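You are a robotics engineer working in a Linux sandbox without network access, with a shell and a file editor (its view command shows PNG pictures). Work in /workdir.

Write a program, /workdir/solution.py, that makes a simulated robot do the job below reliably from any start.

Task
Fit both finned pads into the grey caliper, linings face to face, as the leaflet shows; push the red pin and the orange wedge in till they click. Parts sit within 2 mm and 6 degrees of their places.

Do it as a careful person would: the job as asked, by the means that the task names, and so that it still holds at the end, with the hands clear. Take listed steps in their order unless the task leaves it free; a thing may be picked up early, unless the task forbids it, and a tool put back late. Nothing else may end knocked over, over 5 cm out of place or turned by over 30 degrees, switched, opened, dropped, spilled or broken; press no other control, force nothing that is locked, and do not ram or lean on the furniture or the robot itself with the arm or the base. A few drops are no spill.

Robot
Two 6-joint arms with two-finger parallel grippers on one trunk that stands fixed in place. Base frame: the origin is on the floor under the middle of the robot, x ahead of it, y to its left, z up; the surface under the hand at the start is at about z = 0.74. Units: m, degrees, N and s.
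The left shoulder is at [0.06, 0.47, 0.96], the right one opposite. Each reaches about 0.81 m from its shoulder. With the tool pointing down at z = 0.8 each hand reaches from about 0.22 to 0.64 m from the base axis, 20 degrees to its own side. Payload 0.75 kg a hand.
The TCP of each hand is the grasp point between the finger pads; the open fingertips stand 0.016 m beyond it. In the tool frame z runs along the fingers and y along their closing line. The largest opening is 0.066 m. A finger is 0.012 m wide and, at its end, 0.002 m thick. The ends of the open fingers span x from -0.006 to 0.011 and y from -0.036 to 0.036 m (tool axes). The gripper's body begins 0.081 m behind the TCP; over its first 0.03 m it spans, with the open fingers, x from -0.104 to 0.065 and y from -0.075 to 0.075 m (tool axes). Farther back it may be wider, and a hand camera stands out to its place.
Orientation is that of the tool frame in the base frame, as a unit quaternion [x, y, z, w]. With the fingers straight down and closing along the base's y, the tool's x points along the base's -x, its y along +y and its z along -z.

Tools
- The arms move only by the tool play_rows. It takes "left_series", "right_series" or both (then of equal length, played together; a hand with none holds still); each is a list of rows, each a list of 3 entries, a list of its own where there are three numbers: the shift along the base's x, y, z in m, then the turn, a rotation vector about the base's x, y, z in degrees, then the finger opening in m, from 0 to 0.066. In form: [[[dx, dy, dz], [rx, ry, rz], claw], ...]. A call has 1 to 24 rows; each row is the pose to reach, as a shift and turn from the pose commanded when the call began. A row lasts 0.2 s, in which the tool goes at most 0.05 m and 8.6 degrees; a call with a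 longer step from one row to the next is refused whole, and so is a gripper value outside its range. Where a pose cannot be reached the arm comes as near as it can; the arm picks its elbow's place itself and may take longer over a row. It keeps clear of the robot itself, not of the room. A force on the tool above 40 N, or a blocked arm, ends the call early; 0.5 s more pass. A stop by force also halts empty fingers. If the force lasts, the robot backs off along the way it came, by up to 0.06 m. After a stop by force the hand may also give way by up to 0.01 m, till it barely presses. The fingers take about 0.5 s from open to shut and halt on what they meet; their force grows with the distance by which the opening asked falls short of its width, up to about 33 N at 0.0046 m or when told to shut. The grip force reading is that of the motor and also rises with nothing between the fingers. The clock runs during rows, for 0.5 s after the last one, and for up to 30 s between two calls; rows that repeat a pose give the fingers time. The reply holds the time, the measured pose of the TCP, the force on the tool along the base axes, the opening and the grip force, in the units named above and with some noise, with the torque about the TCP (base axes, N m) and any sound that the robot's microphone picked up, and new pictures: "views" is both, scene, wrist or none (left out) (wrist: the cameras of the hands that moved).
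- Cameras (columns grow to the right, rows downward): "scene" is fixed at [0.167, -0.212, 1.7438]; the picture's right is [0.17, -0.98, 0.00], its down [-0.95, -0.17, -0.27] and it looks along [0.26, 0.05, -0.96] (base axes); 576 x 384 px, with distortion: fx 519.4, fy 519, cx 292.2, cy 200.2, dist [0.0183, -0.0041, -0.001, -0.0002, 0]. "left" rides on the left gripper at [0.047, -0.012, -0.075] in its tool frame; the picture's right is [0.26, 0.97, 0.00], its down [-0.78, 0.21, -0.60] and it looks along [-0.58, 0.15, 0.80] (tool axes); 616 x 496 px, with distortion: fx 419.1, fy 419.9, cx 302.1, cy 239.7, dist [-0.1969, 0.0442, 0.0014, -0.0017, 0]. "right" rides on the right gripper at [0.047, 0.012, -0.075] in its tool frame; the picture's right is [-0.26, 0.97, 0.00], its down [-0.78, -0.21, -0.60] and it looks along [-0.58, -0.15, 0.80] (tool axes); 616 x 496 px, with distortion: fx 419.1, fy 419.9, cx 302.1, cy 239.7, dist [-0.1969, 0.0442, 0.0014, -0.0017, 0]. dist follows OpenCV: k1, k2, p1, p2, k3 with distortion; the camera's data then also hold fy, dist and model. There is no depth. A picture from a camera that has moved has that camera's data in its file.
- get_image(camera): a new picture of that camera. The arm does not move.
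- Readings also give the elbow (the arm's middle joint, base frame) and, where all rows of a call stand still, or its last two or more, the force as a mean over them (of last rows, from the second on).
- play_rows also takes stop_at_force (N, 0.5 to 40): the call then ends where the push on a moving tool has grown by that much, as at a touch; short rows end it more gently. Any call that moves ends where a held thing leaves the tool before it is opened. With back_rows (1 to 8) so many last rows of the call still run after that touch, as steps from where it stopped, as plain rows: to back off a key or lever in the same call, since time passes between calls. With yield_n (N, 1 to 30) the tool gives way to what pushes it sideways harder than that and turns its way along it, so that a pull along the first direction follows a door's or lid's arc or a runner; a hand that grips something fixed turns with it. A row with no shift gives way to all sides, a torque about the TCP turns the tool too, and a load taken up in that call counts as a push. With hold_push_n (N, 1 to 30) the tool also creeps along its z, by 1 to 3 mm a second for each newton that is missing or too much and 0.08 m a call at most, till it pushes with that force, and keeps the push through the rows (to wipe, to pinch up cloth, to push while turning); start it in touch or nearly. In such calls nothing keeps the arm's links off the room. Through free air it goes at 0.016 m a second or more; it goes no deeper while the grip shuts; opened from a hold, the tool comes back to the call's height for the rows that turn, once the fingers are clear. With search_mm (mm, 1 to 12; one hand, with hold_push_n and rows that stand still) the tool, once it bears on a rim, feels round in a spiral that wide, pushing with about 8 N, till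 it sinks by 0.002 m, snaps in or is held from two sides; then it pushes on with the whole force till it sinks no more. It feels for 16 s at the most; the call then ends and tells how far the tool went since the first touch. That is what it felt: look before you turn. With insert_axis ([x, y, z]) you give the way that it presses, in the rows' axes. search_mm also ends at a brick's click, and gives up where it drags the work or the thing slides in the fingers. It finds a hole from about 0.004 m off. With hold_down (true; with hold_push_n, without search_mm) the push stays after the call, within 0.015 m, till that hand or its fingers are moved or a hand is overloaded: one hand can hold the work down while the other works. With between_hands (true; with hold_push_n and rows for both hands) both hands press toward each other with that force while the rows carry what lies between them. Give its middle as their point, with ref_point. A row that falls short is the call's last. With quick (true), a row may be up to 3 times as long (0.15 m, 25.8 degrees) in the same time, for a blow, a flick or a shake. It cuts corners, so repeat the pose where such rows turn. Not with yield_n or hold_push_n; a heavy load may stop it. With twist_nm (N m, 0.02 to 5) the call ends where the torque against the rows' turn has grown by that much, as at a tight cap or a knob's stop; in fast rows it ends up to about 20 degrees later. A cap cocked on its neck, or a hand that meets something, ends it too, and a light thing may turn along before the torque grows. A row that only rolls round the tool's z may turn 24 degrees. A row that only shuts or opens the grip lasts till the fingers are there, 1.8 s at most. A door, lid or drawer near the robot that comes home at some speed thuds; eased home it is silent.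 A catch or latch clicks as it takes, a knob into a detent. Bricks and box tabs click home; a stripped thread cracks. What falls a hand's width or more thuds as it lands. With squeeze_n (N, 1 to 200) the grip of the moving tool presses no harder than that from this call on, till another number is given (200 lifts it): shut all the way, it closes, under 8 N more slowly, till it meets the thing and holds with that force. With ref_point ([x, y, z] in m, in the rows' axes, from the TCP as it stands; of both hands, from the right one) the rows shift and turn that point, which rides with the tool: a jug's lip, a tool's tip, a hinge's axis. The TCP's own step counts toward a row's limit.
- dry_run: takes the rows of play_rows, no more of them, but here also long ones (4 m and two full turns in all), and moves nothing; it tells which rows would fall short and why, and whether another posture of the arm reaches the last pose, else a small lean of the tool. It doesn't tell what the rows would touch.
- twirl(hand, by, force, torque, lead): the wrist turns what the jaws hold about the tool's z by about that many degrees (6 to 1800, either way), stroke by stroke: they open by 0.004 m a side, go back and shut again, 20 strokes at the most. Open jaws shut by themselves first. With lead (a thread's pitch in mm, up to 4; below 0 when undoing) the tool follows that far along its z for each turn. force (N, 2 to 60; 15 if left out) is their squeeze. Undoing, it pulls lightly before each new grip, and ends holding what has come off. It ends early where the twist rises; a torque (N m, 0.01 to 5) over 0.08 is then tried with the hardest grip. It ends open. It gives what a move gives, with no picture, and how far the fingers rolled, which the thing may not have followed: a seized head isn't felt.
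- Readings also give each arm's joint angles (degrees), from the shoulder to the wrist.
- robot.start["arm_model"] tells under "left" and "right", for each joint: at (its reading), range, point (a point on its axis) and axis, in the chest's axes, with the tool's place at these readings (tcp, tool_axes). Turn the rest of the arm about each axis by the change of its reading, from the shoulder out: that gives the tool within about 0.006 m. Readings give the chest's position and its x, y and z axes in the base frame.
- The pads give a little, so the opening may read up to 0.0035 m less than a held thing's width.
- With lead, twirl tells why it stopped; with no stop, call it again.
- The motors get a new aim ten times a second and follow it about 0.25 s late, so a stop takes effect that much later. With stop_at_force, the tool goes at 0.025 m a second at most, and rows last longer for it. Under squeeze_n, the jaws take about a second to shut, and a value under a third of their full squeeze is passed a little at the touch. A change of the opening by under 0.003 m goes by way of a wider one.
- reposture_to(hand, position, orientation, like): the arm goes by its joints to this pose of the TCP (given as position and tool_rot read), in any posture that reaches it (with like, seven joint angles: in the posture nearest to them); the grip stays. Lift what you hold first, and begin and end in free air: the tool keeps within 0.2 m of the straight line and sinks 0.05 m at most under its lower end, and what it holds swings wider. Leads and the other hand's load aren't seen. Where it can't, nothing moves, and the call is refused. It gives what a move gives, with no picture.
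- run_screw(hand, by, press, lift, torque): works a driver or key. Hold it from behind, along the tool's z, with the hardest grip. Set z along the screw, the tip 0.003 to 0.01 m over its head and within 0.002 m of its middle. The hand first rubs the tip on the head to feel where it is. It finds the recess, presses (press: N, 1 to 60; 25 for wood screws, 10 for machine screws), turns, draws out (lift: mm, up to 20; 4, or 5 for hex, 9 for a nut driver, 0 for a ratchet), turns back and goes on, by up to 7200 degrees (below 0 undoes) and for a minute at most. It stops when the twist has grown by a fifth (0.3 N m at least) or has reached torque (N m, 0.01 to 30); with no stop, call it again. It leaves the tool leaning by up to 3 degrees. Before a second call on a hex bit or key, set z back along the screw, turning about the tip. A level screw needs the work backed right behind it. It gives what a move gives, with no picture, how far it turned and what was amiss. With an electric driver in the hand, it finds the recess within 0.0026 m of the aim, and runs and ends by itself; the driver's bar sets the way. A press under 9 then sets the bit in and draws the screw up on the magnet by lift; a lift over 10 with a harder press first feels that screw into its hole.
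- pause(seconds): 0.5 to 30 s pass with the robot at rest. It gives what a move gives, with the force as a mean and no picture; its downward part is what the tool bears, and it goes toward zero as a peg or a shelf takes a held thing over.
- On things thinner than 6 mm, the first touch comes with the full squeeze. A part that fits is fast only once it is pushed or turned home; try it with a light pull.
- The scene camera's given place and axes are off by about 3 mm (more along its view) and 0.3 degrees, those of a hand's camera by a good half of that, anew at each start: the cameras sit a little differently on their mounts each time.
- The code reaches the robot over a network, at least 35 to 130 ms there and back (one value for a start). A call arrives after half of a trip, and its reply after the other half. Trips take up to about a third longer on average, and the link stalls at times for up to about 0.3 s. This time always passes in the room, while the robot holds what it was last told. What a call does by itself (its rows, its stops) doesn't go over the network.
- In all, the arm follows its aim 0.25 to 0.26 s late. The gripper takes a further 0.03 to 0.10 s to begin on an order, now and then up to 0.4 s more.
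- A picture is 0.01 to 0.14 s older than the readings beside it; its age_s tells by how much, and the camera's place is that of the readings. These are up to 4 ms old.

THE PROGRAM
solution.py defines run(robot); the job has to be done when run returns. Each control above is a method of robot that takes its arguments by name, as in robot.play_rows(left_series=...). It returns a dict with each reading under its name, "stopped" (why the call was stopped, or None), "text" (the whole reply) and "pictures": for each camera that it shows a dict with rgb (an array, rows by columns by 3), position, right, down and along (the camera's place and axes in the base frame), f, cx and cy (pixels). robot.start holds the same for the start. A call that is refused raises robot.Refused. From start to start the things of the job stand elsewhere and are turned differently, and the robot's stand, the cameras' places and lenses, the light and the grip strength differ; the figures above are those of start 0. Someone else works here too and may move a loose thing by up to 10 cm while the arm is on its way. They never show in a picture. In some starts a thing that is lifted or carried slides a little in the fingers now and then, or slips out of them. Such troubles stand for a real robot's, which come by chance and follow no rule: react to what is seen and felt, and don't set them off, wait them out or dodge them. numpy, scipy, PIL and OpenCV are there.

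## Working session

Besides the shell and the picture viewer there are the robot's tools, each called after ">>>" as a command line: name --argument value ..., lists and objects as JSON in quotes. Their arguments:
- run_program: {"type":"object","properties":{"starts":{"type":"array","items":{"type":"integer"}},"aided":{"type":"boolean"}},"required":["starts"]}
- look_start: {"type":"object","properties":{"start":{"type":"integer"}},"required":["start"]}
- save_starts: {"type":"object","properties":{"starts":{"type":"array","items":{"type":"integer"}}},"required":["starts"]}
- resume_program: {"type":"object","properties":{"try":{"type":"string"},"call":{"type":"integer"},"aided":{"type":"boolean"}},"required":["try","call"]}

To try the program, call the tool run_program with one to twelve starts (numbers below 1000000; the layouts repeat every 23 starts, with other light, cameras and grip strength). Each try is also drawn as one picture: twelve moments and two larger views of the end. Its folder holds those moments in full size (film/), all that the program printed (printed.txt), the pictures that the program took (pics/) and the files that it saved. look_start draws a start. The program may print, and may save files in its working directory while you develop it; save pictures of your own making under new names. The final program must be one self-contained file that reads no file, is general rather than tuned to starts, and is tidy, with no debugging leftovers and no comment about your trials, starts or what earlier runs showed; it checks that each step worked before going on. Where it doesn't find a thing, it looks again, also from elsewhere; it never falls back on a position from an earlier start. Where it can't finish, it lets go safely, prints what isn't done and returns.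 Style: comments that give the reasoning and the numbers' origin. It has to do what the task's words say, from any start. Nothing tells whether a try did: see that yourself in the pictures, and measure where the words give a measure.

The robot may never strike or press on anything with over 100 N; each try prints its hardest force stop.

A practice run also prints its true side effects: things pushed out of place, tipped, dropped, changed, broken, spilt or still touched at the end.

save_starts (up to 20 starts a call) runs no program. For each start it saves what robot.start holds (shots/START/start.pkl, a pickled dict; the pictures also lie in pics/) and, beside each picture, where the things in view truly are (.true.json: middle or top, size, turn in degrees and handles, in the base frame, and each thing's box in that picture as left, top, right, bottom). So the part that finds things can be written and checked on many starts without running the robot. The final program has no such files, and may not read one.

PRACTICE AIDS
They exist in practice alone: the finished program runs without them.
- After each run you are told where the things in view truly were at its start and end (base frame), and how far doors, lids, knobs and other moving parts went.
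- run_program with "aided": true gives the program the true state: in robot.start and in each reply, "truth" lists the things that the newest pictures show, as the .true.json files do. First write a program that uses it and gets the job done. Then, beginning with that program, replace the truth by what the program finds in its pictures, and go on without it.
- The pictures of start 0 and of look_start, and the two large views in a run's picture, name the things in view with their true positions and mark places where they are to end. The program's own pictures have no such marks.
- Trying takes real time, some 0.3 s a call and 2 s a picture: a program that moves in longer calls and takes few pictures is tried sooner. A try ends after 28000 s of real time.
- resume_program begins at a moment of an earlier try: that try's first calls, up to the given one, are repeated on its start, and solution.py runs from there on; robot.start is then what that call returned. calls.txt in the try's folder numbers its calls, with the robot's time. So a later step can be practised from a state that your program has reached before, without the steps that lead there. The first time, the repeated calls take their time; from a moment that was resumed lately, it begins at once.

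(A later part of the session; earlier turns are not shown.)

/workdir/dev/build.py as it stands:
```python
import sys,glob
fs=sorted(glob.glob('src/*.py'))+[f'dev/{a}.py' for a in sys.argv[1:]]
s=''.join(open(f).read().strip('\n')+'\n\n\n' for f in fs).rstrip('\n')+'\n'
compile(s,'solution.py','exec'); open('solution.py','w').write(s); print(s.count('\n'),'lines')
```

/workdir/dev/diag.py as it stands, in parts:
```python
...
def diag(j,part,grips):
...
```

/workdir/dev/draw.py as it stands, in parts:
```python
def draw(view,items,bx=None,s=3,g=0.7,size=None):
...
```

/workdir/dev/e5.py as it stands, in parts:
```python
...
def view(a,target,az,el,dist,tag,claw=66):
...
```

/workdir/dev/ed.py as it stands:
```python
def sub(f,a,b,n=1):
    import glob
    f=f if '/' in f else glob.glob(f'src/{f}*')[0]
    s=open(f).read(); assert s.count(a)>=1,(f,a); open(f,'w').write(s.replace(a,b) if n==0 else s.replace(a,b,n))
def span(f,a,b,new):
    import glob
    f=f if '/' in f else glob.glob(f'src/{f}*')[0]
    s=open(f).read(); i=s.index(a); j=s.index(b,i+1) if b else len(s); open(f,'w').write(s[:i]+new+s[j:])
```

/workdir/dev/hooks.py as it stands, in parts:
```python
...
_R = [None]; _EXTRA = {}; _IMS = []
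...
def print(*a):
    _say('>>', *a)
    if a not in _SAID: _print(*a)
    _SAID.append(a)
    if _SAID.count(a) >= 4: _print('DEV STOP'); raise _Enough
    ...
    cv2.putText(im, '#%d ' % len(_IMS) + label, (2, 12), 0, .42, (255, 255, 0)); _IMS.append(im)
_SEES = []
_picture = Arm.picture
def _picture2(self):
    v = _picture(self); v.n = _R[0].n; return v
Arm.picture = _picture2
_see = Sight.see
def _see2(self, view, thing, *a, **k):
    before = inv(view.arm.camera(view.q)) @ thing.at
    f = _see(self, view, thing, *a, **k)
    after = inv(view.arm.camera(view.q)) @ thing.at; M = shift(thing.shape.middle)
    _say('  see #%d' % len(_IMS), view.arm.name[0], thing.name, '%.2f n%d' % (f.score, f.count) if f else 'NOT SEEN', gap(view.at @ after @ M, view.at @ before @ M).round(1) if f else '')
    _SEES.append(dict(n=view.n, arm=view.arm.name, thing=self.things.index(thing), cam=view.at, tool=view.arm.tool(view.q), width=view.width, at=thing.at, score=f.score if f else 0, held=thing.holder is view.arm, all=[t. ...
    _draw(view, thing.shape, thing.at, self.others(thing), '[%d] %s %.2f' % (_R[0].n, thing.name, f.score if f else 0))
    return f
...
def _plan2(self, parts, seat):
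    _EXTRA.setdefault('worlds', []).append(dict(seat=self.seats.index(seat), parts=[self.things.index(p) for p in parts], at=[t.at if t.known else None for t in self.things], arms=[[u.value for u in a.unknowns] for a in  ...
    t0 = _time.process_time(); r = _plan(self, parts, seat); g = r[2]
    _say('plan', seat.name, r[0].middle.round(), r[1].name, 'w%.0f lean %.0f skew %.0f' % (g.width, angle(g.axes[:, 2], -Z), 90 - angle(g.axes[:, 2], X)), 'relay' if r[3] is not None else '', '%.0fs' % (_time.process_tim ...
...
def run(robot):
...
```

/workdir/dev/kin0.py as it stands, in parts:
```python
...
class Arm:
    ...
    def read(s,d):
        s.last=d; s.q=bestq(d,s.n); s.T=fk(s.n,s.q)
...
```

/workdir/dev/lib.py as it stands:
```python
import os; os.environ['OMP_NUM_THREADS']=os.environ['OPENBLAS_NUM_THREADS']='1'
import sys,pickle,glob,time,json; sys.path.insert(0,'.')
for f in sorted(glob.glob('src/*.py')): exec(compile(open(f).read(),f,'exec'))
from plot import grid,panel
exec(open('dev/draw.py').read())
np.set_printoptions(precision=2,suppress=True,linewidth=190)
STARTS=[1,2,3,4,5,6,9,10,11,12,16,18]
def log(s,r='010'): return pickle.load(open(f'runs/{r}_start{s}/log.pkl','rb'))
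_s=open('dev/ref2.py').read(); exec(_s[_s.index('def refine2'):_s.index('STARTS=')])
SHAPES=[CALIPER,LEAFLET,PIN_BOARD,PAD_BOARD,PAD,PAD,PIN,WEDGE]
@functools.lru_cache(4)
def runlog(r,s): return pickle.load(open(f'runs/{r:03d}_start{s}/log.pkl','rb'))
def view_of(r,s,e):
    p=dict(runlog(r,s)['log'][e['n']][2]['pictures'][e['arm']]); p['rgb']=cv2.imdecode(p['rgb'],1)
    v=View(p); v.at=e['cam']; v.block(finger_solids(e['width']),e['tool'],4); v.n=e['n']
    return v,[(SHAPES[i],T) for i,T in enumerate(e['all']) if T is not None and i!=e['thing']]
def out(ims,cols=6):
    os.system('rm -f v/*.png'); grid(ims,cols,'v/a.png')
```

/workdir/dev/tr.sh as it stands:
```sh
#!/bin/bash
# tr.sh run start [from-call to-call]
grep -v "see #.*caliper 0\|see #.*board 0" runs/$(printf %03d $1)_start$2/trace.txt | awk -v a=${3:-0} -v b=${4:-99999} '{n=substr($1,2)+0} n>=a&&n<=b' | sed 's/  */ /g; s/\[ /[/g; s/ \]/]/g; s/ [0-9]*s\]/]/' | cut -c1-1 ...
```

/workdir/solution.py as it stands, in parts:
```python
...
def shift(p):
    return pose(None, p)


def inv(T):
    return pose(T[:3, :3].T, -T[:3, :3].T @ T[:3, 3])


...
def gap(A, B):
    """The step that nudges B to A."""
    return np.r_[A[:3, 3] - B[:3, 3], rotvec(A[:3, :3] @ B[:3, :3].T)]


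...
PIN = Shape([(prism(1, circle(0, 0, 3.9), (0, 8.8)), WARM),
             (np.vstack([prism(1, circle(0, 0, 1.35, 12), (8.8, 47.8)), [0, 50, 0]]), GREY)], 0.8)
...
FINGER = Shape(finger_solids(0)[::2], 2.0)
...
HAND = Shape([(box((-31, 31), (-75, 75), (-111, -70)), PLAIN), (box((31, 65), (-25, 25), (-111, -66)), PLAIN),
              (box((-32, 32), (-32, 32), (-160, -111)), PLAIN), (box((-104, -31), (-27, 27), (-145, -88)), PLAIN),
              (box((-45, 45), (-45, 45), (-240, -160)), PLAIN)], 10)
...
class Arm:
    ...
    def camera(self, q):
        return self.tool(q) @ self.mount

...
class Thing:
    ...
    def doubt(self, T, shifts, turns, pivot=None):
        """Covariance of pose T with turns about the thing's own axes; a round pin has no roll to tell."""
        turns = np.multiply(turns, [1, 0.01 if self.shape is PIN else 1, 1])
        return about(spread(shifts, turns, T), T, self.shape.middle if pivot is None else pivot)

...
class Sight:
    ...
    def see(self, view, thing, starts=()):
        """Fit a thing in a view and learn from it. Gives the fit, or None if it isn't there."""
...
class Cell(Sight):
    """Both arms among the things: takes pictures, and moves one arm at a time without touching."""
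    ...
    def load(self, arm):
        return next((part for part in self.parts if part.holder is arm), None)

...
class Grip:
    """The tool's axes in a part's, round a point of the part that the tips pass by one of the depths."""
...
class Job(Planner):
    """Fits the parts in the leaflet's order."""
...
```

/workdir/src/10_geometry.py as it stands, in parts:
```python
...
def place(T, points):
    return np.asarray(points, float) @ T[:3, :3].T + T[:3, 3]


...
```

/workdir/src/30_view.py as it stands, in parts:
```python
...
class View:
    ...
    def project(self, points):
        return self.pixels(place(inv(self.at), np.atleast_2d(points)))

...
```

```bash
cd /workdir && bash dev/tr.sh 22 7 | grep -v "view from\|see #.* 0\.[3-9]\|push"
```

```text
[2] survey
[30] inspect pad
[35] inspect pad
[40] plan first pad [300. -11. 743.] left w28 lean 52 skew -0 0s
[40] take pad left 
[49] insert left first pad
[64] entered True nose [-0.3 0.4 21.4] tail [-0.4 -0.2 21.4]
[74] entered True nose [0. -0. 4.7] tail [-0. -0. 4.7]
[74] measure pad first pad
[79] entered True nose [0. 0.3 -0.2] tail [-0. -0.2 -0.2]
[79] inspect pad
[85] plan second pad [399. 167. 743.] left w28 lean 76 skew 0 relay 5s
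[85] take pad left 
[93] lay_down left 
[94] >> Trouble: there is no free way for the left arm.
[95] lay_down left
[102] entered True nose [0. 0.3 -0.1] tail [-0. -0.2 -0.1]
[102] inspect pad
[107] plan second pad [309. 118. 743.] left w28 lean 76 skew 0 relay 4s
[107] take pad left 
[121] lay_down left 
[128] entered True nose [0. 0.3 -0.1] tail [-0. -0.2 -0.1]
[128] inspect pad
[134] plan second pad [308. -1. 743.] right w28 lean 60 skew -0 0s
[134] take pad right 
[141] insert right second pad
[157] entered False nose [1.2 -0.1 23.8] tail [1.2 -0.1 23.8]
[161] entered False nose [1.7 0.2 37.8] tail [1.4 -0. 37.8]
[168] entered False nose [0.6 0.3 25.2] tail [0.5 0.5 25.2]
[172] entered False nose [0.3 0.1 37.1] tail [0.3 0.4 37.1]
[179] entered False nose [2. 0.3 25.2] tail [2. 0.5 25.2]
[183] entered False nose [2.3 -0.5 35.9] tail [2.6 -0.3 35.9]
[190] entered True nose [-0.5 -0.5 20.4] tail [-0.5 -0.2 20.4]
[196] entered True nose [0. 0.3 -0.2] tail [-0. -0.2 -0.2]
[196] entered True nose [-0. -0. 12.2] tail [-0. -0. 12.2]
[196] measure pad second pad
[201] entered True nose [0.5 0.1 0.3] tail [0.4 0.5 0.3]
[201] inspect pin
[206] plan pin [270. -136. 766.] right w8 lean 45 skew 0 0s
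[206] take pin right 
[215] insert right pin
[227] entered False nose [0.3 -38.9 3.9] tail [-0.6 -38.8 0.4]
[231] entered False nose [0. -49.3 4.1] tail [-1.1 -49.2 0.9]
[240] entered False nose [-0.6 -39.7 3.7] tail [0.1 -39.5 -0.6]
[245] entered False nose [0. -49.6 4.1] tail [0.8 -49.4 -0.4]
[253] entered True nose [-1.9 -37.8 1.1] tail [0.6 -37.7 1.4]
[264] entered True nose [-0. -20.7 0.] tail [0. -20.7 0.]
[264] measure pin pin
[269] entered True nose [-0. -16.4 0.] tail [-0. -16.4 -0.]
[269] press pin pin
[283] !! ['heard: snap']
[285] entered True nose [-0. -16.4 0.] tail [-0. -16.4 -0.]
[285] measure pin pin
[290] see #143 r pin 0.24 n34 [0. 0. -0. 0.1 0. 0.2]
[290] entered True nose [-0.3 0.6 -0.1] tail [0.2 0.6 -0.]
[290] inspect wedge
[294] plan wedge [338. -117. 780.] right w28 lean 42 skew -0 0s
[294] take wedge right 
[302] insert right wedge
[314] entered True nose [-0.8 0.1 29.5] tail [-0.5 0.1 29.5]
[322] !! ['heard: snap']
[325] entered True nose [-0. -0. 0.3] tail [-0. -0. 0.3]
[325] measure wedge wedge
[331] entered True nose [0.4 0.3 0.] tail [-0.2 -0.1 0.]
[333] >> Both pads, the pin and the wedge are fitted.
[333] end; cpu 373s
```

```bash
cd /workdir && bash dev/tr.sh 22 7 141 190 | grep -v "push .* [2-4]\.[0-9]\] 0N"; bash dev/tr.sh 22 7 206 292| grep -v "push .* -[2-4]\.[0-9] .*\] 0N"
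```

```text
[141] insert right second pad
[142] see #61 r pad 0.53 n262 [-0. 0.3 0.5 -0.1 -0.1 0.1]
[145] see #63 r pad 0.44 n260 [0.1 -0.3 0.4 0.4 -0.2 0.1]
[147] view from l [-149. 85. 69.] q [-65. 29. 83. 37. 37. -45.]
[147] see #65 l pad 0.54 n345 [0.1 0. -0.2 -0.8 0.1 0.]
[150] see #67 r pad 0.40 n262 [0. -0. -0.1 0.2 -0. -0.]
[151] see #69 l pad 0.51 n346 [0. -0.1 0.1 -0.4 -0. -0.1]
[156] push [-0.2 -0.1 -8.5] 0N miss [1.3 -0.2 4.2] F [0.7, 0.1, 7.5] w 26.6 q2 94
[157] see #71 l pad 0.49 n324 [-0.1 0. -0.3 -0.1 0.2 -0.1]
[157] entered False nose [1.2 -0.1 23.8] tail [1.2 -0.1 23.8]
[161] entered False nose [1.7 0.2 37.8] tail [1.4 -0. 37.8]
[162] see #73 l pad 0.54 n349 [0.1 0. 0.4 -0.2 -0.2 -0.1]
[164] see #75 r pad 0.39 n262 [-0. 0. -0.2 0.5 -0. 0.1]
[165] see #77 l pad 0.51 n350 [0.1 -0.1 0.2 -0.3 0. -0.]
[167] push [-0.6 0.3 -8.7] 0N miss [0.3 0.4 5.6] F [-7.7, -6.9, 9.8] w 26.6 q2 94
[168] see #79 l pad 0.51 n346 [-0. 0.1 -0.2 -0.6 0.1 -0.1]
[168] entered False nose [0.6 0.3 25.2] tail [0.5 0.5 25.2]
[172] entered False nose [0.3 0.1 37.1] tail [0.3 0.4 37.1]
[173] see #81 l pad 0.51 n350 [0.1 -0. 0.1 -0.1 0.1 -0.1]
[175] see #83 r pad 0.39 n261 [-0.2 -0. -0.1 0.9 0.1 0.4]
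[176] see #85 l pad 0.49 n349 [-0. -0.1 0. -0.5 -0. 0.]
[178] push [0.3 0.1 -10.1] 0N miss [1.9 0.4 5.2] F [-13.9, -8.1, 7.4] w 26.6 q2 94
[179] see #87 l pad 0.50 n345 [-0. -0.1 -0.1 -0.8 0.3 -0.1]
[179] entered False nose [2. 0.3 25.2] tail [2. 0.5 25.2]
[183] entered False nose [2.3 -0.5 35.9] tail [2.6 -0.3 35.9]
[184] see #89 l pad 0.53 n346 [0.2 -0.3 0.1 -0. -0.2 -0.2]
[186] see #91 r pad 0.38 n263 [-0.1 0.2 -0. 0.5 0.1 0.1]
[187] see #93 l pad 0.48 n351 [0. 0. -0. -0.3 0. -0.]
[189] push [0.3 0.3 -8.1] 0N miss [-0.4 -0.1 0.3] F [1.8, -0.2, 4.7] w 26.6 q2 94
[190] see #95 l pad 0.48 n305 [0.1 -0.2 0.3 -0.3 -0.3 -0.2]
[190] entered True nose [-0.5 -0.5 20.4] tail [-0.5 -0.2 20.4]
[206] see #102 r pin 0.44 n130 [-0.2 -0.9 -0.2 -0.7 -0.3 0.5]
[206] see #103 r pin 0.51 n125 [0.3 0.6 0.2 0.2 0.1 -0.1]
[206] plan pin [270. -136. 766.] right w8 lean 45 skew 0 0s
[206] take pin right 
[209] see #105 r pin 0.47 n89 [0.4 0.4 0.1 0. 0. -0.2]
[211] see #107 r pin 0.40 n74 [-0. 0.1 -0. -0.1 -0. -0.1]
[215] insert right pin
[216] see #109 r pin 0.41 n21 [0.5 0.3 0.9 1.2 0.4 -0.6]
[218] see #111 r pin 0.51 n24 [-0.4 0.9 1.7 3.8 0.1 1.1]
[220] view from l [-161. 94. 32.] q [-71. 43. 76. 68. 33. -78.]
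[220] see #113 l pin 0.58 n121 [0.3 -2.1 -1.1 -2.8 -0. -0.5]
[222] see #115 r pin 0.45 n24 [-0.1 0.2 0.5 0.7 0. 0.2]
[223] see #117 l pin 0.44 n128 [0.1 0.3 -0.3 -1.1 -0. 0.]
[226] push [0.3 9.5 -0.2] 0N miss [-0.2 -0.2 0.1] F [-11.4, -7.2, 4.1] w 6.7 q2 98
[227] see #119 l pin 0.50 n121 [0.1 -4.1 2.1 4.2 -0. -1.]
[227] entered False nose [0.3 -38.9 3.9] tail [-0.6 -38.8 0.4]
[229] push [-0.4 -3.5 -0.5] 3N miss [2.3 -2.1 -0.4] F [13.9, 8.4, -7.6] w 6.7 q2 98
[230] push [-2.3 -3.5 0.4] 1N miss [0.2 0.1 0.6] F [14.3, 8.2, -6.7] w 6.7 q2 99
[231] entered False nose [0. -49.3 4.1] tail [-1.1 -49.2 0.9]
[232] see #121 l pin 0.44 n103 [0.1 2.2 -1.4 -1.4 0. 0.8]
[235] see #123 r pin 0.44 n25 [-0.2 0.2 -0.1 -0.8 -0. 0.1]
[236] see #125 l pin 0.54 n119 [-0. 0.4 -0. -0.6 0. 1.1]
[239] push [-0.1 9.5 -0.3] 0N miss [-0.1 -1.6 -0.7] F [-12.9, -8.0, 5.3] w 6.7 q2 98
[240] see #127 l pin 0.51 n114 [-0.1 -3.4 2.2 5.1 0. 0.6]
[240] entered False nose [-0.6 -39.7 3.7] tail [0.1 -39.5 -0.6]
[245] entered False nose [0. -49.6 4.1] tail [0.8 -49.4 -0.4]
[246] see #129 l pin 0.51 n117 [-0. 3. -1.7 -3.4 -0.1 0.8]
[248] see #131 r pin 0.47 n25 [0.2 0. -0. -0.7 0. -0.9]
[249] see #133 l pin 0.43 n110 [-0. -0.2 0.1 1.4 -0. 0.5]
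[252] push [-0.5 8.7 -0.4] 0N miss [-0.4 -0.1 0.3] F [-12.4, -8.4, 4.6] w 6.7 q2 97
[253] see #135 l pin 0.51 n119 [-0.3 -2.8 0.9 -0.3 0. 2.7]
[253] entered True nose [-1.9 -37.8 1.1] tail [0.6 -37.7 1.4]
[254] push [-0.5 3.5 -1.4] 0N miss [-1.4 1.4 1.2] F [11.9, 6.8, -6.8] w 6.7 q2 98
[255] push [1.4 3.5 -1.2] 0N miss [-0.5 -1.4 -0.2] F [-12.0, -10.6, 5.3] w 6.7 q2 98
[256] push [0.5 3.5 0.2] 0N miss [-0.5 -2.5 -0.3] F [-16.1, -13.2, 4.4] w 6.7 q2 98
[257] push [0.5 3.5 0.3] 3N miss [-0.3 -1.6 -0.5] F [-12.7, -12.4, 4.2] w 6.7 q2 97
[258] push [0.3 3.5 0.5] 3N miss [-0.3 -0.7 -0.2] F [-13.8, -13.2, 4.8] w 6.7 q2 97
[259] push [0.3 3.5 0.2] 3N miss [0.3 -0.8 -0.2] F [-4.1, -8.6, 5.6] w 6.7 q2 97
[260] push [-0.3 2.2 0.2] 3N miss [0.4 -2. -0.3] F [-12.8, -14.0, 5.1] w 6.7 q2 97
[261] push [-0.4 2. 0.3] 6N miss [0.1 -0.8 -0.2] F [-4.4, -11.3, 4.9] w 6.7 q2 97
[264] entered True nose [-0. -20.7 0.] tail [0. -20.7 0.]
[264] measure pin pin
[269] see #138 r pin 0.57 n82 [0.1 -0.5 -0. -0. 0. 0.]
[269] see #139 r pin 0.39 n79 [-0.1 0.1 -0. 0.1 -0. -0.1]
[269] entered True nose [-0. -16.4 0.] tail [-0. -16.4 -0.]
[269] press pin pin
[276] push [0. 3.5 0.3] 0N miss [-0.2 -0.1 0.3] F [-13.3, -6.4, 4.5] w 0.0 q2 100
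[277] push [0.2 3.5 -0.3] 0N miss [-0.7 -2.1 -0.2] F [-12.2, -10.2, 5.6] w 0.0 q2 99
[278] push [0.7 3.5 0.2] 3N miss [0.9 -2.9 -0.6] F [-11.1, -15.0, 4.6] w 0.0 q2 99
[279] push [-0.9 3.5 0.6] 6N miss [-0.7 0.1 0.6] F [8.2, -4.0, -8.1] w 0.0 q2 99
[280] push [0.7 3.5 -0.6] 6N miss [-1.2 0.6 0.5] F [-11.7, -13.1, 4.1] w 0.0 q2 98
[281] push [1.2 3.5 -0.5] 4N miss [-0.4 -1.2 0.5] F [-13.0, -13.1, 4.3] w 0.0 q2 98
[282] push [0.4 3.5 -0.5] 4N miss [-0.3 -2.3 0.3] F [-12.1, -12.5, 4.6] w 0.0 q2 98
[283] !! ['heard: snap']
[283] push [0.3 3.5 -0.3] 7N miss [-0.6 1.1 0.4] F [-3.2, -8.8, 3.6] w 0.0 q2 97
[285] push [0.3 -27.2 16.] 0N miss [0.1 -1.5 -0.3] F [11.8, 6.1, -7.9] w 0.0 q2 101
[285] entered True nose [-0. -16.4 0.] tail [-0. -16.4 -0.]
[285] measure pin pin
[290] see #142 r pin 0.39 n63 [-0.1 0.6 -0.1 -0.2 -0. 0.4]
[290] see #143 r pin 0.24 n34 [0. 0. -0. 0.1 0. 0.2]
[290] entered True nose [-0.3 0.6 -0.1] tail [0.2 0.6 -0.]
[290] inspect wedge
```

```bash
cd /workdir && bash dev/tr.sh 22 13 92 125 | grep -v "entered True"
```

```text
[93] inspect pad
[98] see #46 l pad 0.61 n305 [-0.6 -0.2 -0.3 0.5 0.9 -0.1]
[98] see #47 r pad 0.50 n338 [0.4 -0. 0.7 -0.4 -0.7 0.1]
[98] plan second pad [294. -2. 743.] right w28 lean 68 skew -0 0s
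[98] take pad right 
[100] see #48 r pad 0.48 n338 [-0.2 -0.4 0.1 -0.1 -0.3 -0.2]
[102] see #49 r pad 0.50 n340 [0.1 -0. 0.3 -0. 0.1 -0.1]
[105] insert right second pad
[106] see #50 r pad 0.58 n282 [0.7 -0.6 -5.7 -16.1 0.1 -0.2]
[109] see #52 r pad 0.55 n272 [0. 4.1 -0.8 9.8 -0.4 0.6]
[111] view from l [-147. 84. 75.] q [-57. 15. 109. 64. 33. -32.]
[111] see #54 l pad 0.52 n380 [-0. 0.4 -1. -0.6 0.3 -0.]
[111] >> Trouble: the right arm does not reach [498. 71. 891.].
[111] entered False nose [-0.2 7. 45.8] tail [-0.3 0.6 45.3]
[112] lay_down right
[113] see #56 r pad 0.52 n275 [-0. -0. 0. 0.1 -0.1 -0.]
[118] push [0.3 0.6 -5.1] 0N miss [0.4 -0.2 0.2] F [2.4, 7.0, 3.9] w 27.0 q2 59
[120] inspect pad
[124] see #60 r pad 0.59 n305 [-0.7 -0.4 -0.8 -0.4 -1.2 0.1]
[124] see #61 r pad 0.40 n334 [0.1 0.2 1.2 0.4 0.9 -0.1]
[124] plan second pad [455. -0. 743.] right w28 lean 60 skew -6 0s
[124] take pad right 
```

```bash
cd /workdir && cat dev/draw.py; cat > dev/big.py <<'E'
from lib import *
ims=[]; M=int(os.environ.get('M',15)); S=int(os.environ.get('S',400))
for a in sys.argv[1:]:
    r,s,ns=a.split(':')
    for i in ns.split(','):
        e=runlog(int(r),int(s))['sees'][int(i)]; v,o=view_of(int(r),int(s),e)
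        px=v.project(place(e['at'],SHAPES[e['thing']].corners)); bx=np.r_[np.maximum(px.min(0)-M,0),np.minimum(px.max(0)+M,[616,496])].astype(int)
        me=(SHAPES[e['thing']],e['at'])
        im=draw(v,[(*me,o)]+([(*o[0],[me]+o[1:])] if os.environ.get('C') else []),bx,size=(S,S),g=.55); cv2.putText(im,f'{s}:{i}',(2,14),0,.5,(255,255,0)); ims.append(im)
out(ims,1600//S)
E
C=1 M=30 S=520 python3 dev/big.py 22:7:115,117,119,131,133,135
```

```text
def draw(view,items,bx=None,s=3,g=0.7,size=None):
    os_=[Outline(view,sh,T,*o) for sh,T,*o in items]
    px=np.vstack([o.pixels for o in os_])
    if bx is None:
        if not len(px): px=np.array([[0,0],[616,496.]])
        bx=np.r_[np.maximum(px.min(0)-12,0),np.minimum(px.max(0)+12,view.free.shape[::-1])].astype(int)
    if size: s=min(size[0]/(bx[2]-bx[0]),size[1]/(bx[3]-bx[1]))
    im=cv2.resize(view.rgb[bx[1]:bx[3],bx[0]:bx[2]],None,fx=s,fy=s,interpolation=cv2.INTER_CUBIC); im=(255*np.clip(im/255,0,1)**g).astype('uint8')
    for o in os_:
        for p,w in zip(o.pixels,o.support()):
            cv2.circle(im,tuple(np.round(((p-bx[:2]+.5)*s-.5)*8).astype(int)),8,(0,255,0) if w>.3 else (255,0,255),-1,cv2.LINE_AA,3)
    return im
```

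View /workdir/v/a.png

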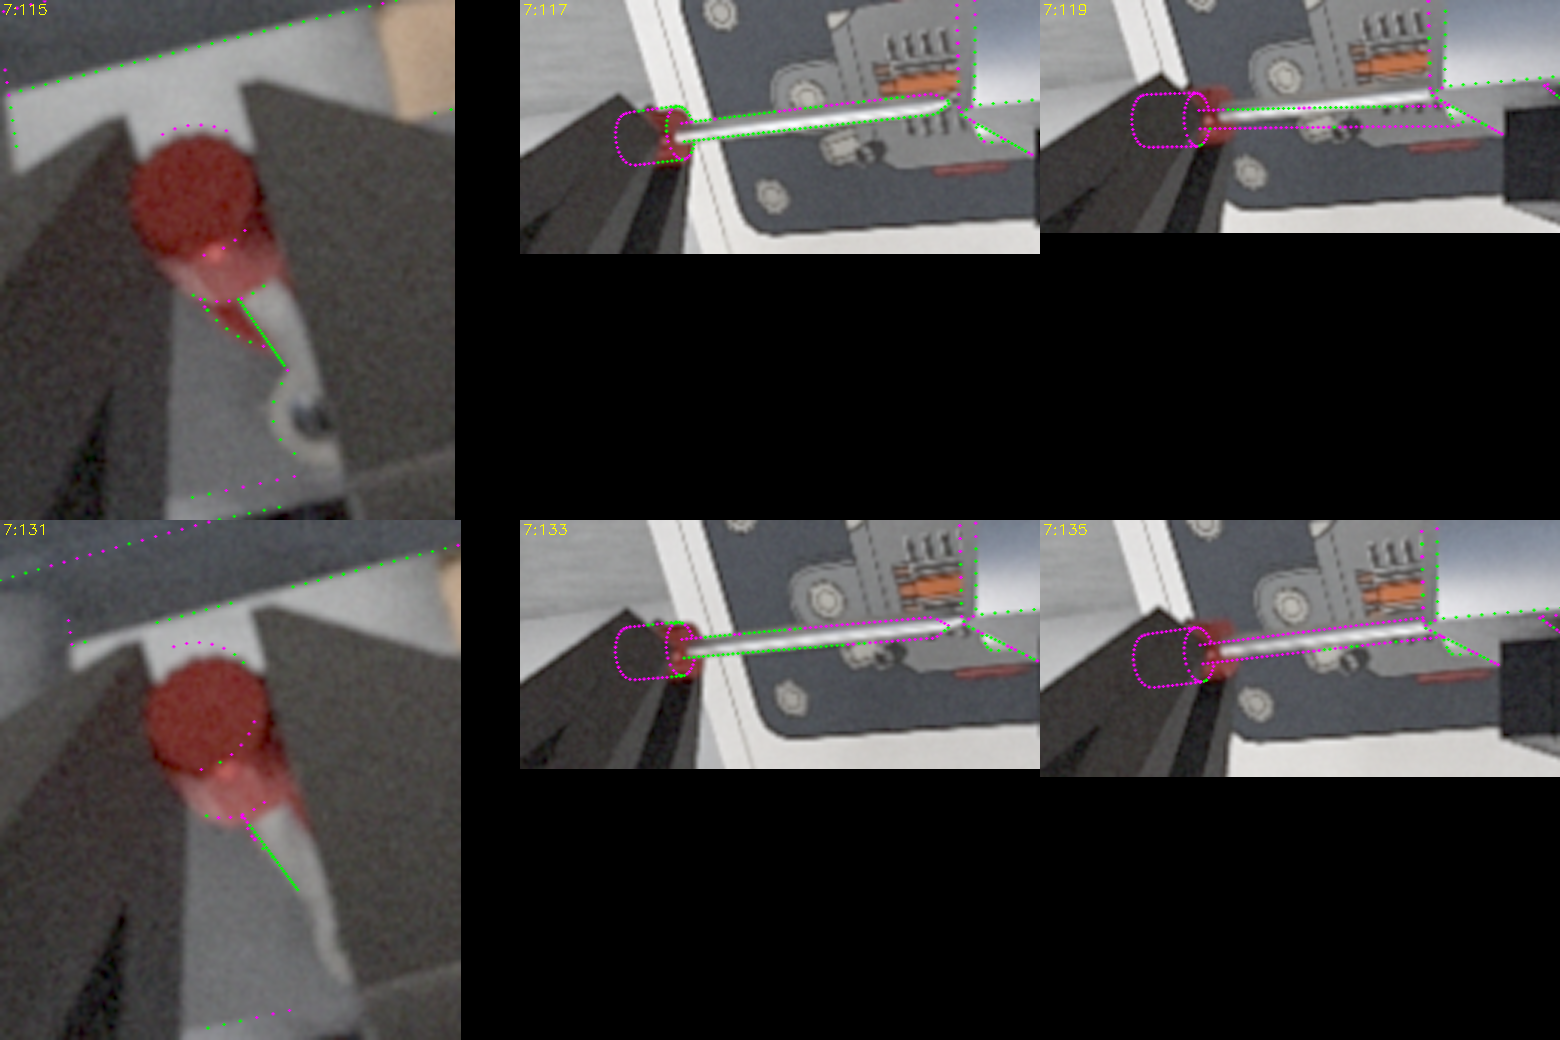

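```bash
cd /workdir && cat > /tmp/e.py <<'E'
exec(open('dev/ed.py').read())
sub('dev/hooks.py',"""    f = _see(self, view, thing, *a, **k)
""","""    pre = _state(self)
    f = _see(self, view, thing, *a, **k)
""")
sub('dev/hooks.py',"_SEES.append(dict(n=view.n,","_SEES.append(dict(pre=pre, q=view.q, screens=[T for _, T in view.screens], n=view.n,")
sub('dev/hooks.py',"_SEES = []\n","""_SEES = []
def _state(j):
    hs = [None, j.caliper, *j.arms]
    return dict(values=[u.value for u in j.belief.unknowns], doubt=j.belief.doubt.copy(), things=[(t.known, hs.index(t.holder), t.grip and vars(t.grip)) for t in j.things],
                arms=[{k: getattr(a, k) for k in ('q', 'mount', 'width', 'opening')} for a in j.arms])
_travel = Cell.travel
def _travel2(self, arm, goal):
    _EXTRA.setdefault('travels', []).append(dict(n=_R[0].n, pre=_state(self), arm=self.arms.index(arm), goal=goal))
    return _travel(self, arm, goal)
Cell.travel = _travel2
""")
sub('dev/hooks.py',"dict(seat=self.seats.index(seat),","dict(pre=_state(self), seat=self.seats.index(seat),")
E
python3 /tmp/e.py; python3 dev/build.py hooks
cat >> dev/lib.py <<'E'
def job_of(r,s,pre):
    class R: start=runlog(r,s)['log'][0][2]
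    j=Job(R); hs=[None,j.caliper,*j.arms]; j.belief.doubt=pre['doubt'].copy()
    for u,v in zip(j.belief.unknowns,pre['values']): u.value=v
    for t,(k,h,g) in zip(j.things,pre['things']):
        t.known,t.holder=k,hs[h]
        if g: t.grip=Grip(g['point'],g['width'],g['axes'],g['depths'],g['cost'])
    for a,d in zip(j.arms,pre['arms']): vars(a).update(d)
    return j
def see_of(r,s,i):
    e=runlog(r,s)['sees'][i]; j=job_of(r,s,e['pre']); v,_=view_of(r,s,e); v.arm=j.arms[e['arm']=='left']; v.q=e['q']; v.width=e['width']
    v.screens=list(zip((FINGER,FINGER,HAND),e['screens'])); return j,v,j.things[e['thing']]
E
cat > dev/replay.py <<'E'
# replay.py RUN START: feeds the logged replies to solution.py (with hooks); writes runs/(RUN+500)
import os,sys; os.environ['OMP_NUM_THREADS']=os.environ['OPENBLAS_NUM_THREADS']='1'
import pickle,cv2,runpy,cProfile,pstats
r,s=map(int,sys.argv[1:3]); L=pickle.load(open(f'runs/{r:03d}_start{s}/log.pkl','rb'))['log']
for _,_,d in L:
    for p in (d.get('pictures') or {}).values(): p['rgb']=cv2.imdecode(p['rgb'],1)
G=runpy.run_path('solution.py'); o=f'runs/{r+500}_start{s}'; os.makedirs(o,exist_ok=True); os.chdir(o)
class R:
    start=L[0][2]; i=0
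    class Refused(Exception): pass
    def __getattr__(self,name):
        def f(**k):
            R.i+=1
            if R.i>=len(L) or L[R.i][0]!=name or k.get('views')!=L[R.i][1].get('views'): print('diverged at',R.i); raise G['_Enough']
            return L[R.i][2]
        return f
cProfile.run("G['run'](R())",'/tmp/prof')
E
time python3 dev/replay.py 22 7; python3 -c "
import pstats; p=pstats.Stats('/tmp/prof'); p.strip_dirs().sort_stats('cumtime').print_stats('solution',32); p.sort_stats('tottime').print_stats(14)" | grep -v '^$' | cut -c1-120
```

```text
1906 lines
Trouble: there is no free way for the left arm.
Both pads, the pin and the wedge are fitted.
Wed Dec 23 07:15:20 2026    /tmp/prof
         145529075 function calls (145508762 primitive calls) in 428.216 seconds
   Ordered by: cumulative time
   List reduced from 609 to 235 due to restriction <'solution'>
   List reduced from 235 to 32 due to restriction <32>
   ncalls  tottime  percall  cumtime  percall filename:lineno(function)
        1    0.009    0.009  428.215  428.215 solution.py:1896(run)
        1    0.000    0.000  427.113  427.113 solution.py:1786(run)
        1    0.000    0.000  427.103  427.103 solution.py:1763(work)
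       11    0.000    0.000  426.625   38.784 solution.py:1725(attempt)
       27    0.002    0.000  411.564   15.243 solution.py:1863(new)
       11    0.000    0.000  385.537   35.049 solution.py:1710(find)
        1    0.001    0.001  345.362  345.362 solution.py:1197(survey)
       68    0.067    0.001  339.754    4.996 solution.py:1003(candidates)
       68   85.591    1.259  325.514    4.787 solution.py:560(seek)
        4    0.001    0.000  321.361   80.340 solution.py:1249(anywhere)
        2    0.000    0.000  215.360  107.680 solution.py:1272(find_loose)
   155691   17.951    0.000  154.345    0.001 solution.py:434(__init__)
        2    0.000    0.000  112.227   56.114 solution.py:1254(find_board)
   449826   51.027    0.000   71.992    0.000 solution.py:574(<genexpr>)
   819717    2.433    0.000   69.243    0.000 solution.py:364(project)
   232323   14.666    0.000   60.707    0.000 solution.py:199(hides)
   155691    6.029    0.000   60.338    0.000 solution.py:212(edges_seen)
   819717   24.711    0.000   53.231    0.000 solution.py:353(pixels)
     1234    1.251    0.001   42.553    0.034 solution.py:522(__init__)
      167    0.011    0.000   28.069    0.168 solution.py:1843(_see2)
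      167    0.014    0.000   25.714    0.154 solution.py:975(see)
        7    0.003    0.000   25.704    3.672 solution.py:1283(inspect)
      206    0.015    0.000   23.022    0.112 solution.py:548(best_fit)
       34    0.006    0.000   22.225    0.654 solution.py:1884(_look2)
       34    0.731    0.021   22.217    0.653 solution.py:1131(look_at)
        4    0.001    0.000   19.803    4.951 solution.py:1607(insert)
       59    0.001    0.000   18.678    0.317 solution.py:1171(watch)
    16531    0.222    0.000   16.990    0.001 solution.py:1081(room)
   401834    3.377    0.000   16.492    0.000 solution.py:222(apart)
 2344/148    0.033    0.000   15.936    0.108 solution.py:1047(ranked)
  1237/88    0.011    0.000   15.934    0.181 solution.py:1058(cheapest)
  1889843    7.215    0.000   15.481    0.000 solution.py:73(inv)
Wed Dec 23 07:15:20 2026    /tmp/prof
         145529075 function calls (145508762 primitive calls) in 428.216 seconds
   Ordered by: internal time
   List reduced from 609 to 14 due to restriction <14>
   ncalls  tottime  percall  cumtime  percall filename:lineno(function)
       68   85.591    1.259  325.514    4.787 solution.py:560(seek)
   449826   51.027    0.000   71.992    0.000 solution.py:574(<genexpr>)
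   819717   24.711    0.000   53.231    0.000 solution.py:353(pixels)
  3879592   24.225    0.000   24.225    0.000 {method 'reduce' of 'numpy.ufunc' objects}
   402890   18.368    0.000   18.368    0.000 {method 'reduceat' of 'numpy.ufunc' objects}
   155691   17.951    0.000  154.345    0.001 solution.py:434(__init__)
  3110674   16.527    0.000   17.967    0.000 _methods.py:98(_clip)
   232323   14.666    0.000   60.707    0.000 solution.py:199(hides)
  1004739   14.173    0.000   19.368    0.000 _index_tricks_impl.py:344(__getitem__)
  1435258   10.863    0.000   10.863    0.000 {method 'astype' of 'numpy.ndarray' objects}
  2058531    9.597    0.000   10.162    0.000 solution.py:77(place)
  1957725    7.472    0.000   15.567    0.000 _linalg.py:2623(norm)
  1889843    7.215    0.000   15.481    0.000 solution.py:73(inv)
   155691    6.029    0.000   60.338    0.000 solution.py:212(edges_seen)
real	7m9.873s
user	7m9.344s
sys	0m0.508s
```

```bash
cd /workdir; cat > dev/d1.py <<'E'
from lib import *
for i in (119,135):
    j,v,t=see_of(522,7,i); v.at=v.arm.camera(v.q); T0=t.at; M=shift(PIN.middle)
    old=j.belief.learn
    def learn(function,unknowns,fit,floor):
        noise = np.linalg.inv(fit.firm - fit.prior + 1e-5 * np.eye(6))
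        print('fit gap',gap(fit.at,function()),'score',fit.score); print('held',noise @ fit.prior @ gap(fit.at, function()))
        print('prior sd',np.diag(np.linalg.inv(fit.prior))**.5,'noise sd',np.diag(noise)**.5)
        old(function,unknowns,fit,floor); print('post gap to fit',gap(fit.at,function()))
    j.belief.learn=learn
    f=j.see(v,t)
E
python3 dev/d1.py
```

```text
fit gap [ 77.44 -40.71 -15.48  -7.54 -26.56 -13.91] score 0.4982706093408951
held [  1.39  -0.83  -0.31  -8.78 -21.18  -9.52]
prior sd [24.75 11.04  7.42 13.88 14.77 17.21] noise sd [14.    6.95  2.99  5.14 38.27 62.09]
post gap to fit [ 77.74 -36.66 -15.74 -11.89 -25.98 -13.89]
fit gap [ 96.95 -51.37 -19.01  -2.45  16.81  -9.39] score 0.5072179651869574
held [-5.56  3.26  1.17  3.1  85.62  2.35]
prior sd [24.56 11.56  7.41 14.03 14.65 17.61] noise sd [18.05 10.42  3.76  3.5  41.64 10.93]
post gap to fit [ 96.02 -48.58 -20.08  -2.52  16.71 -12.16]
```

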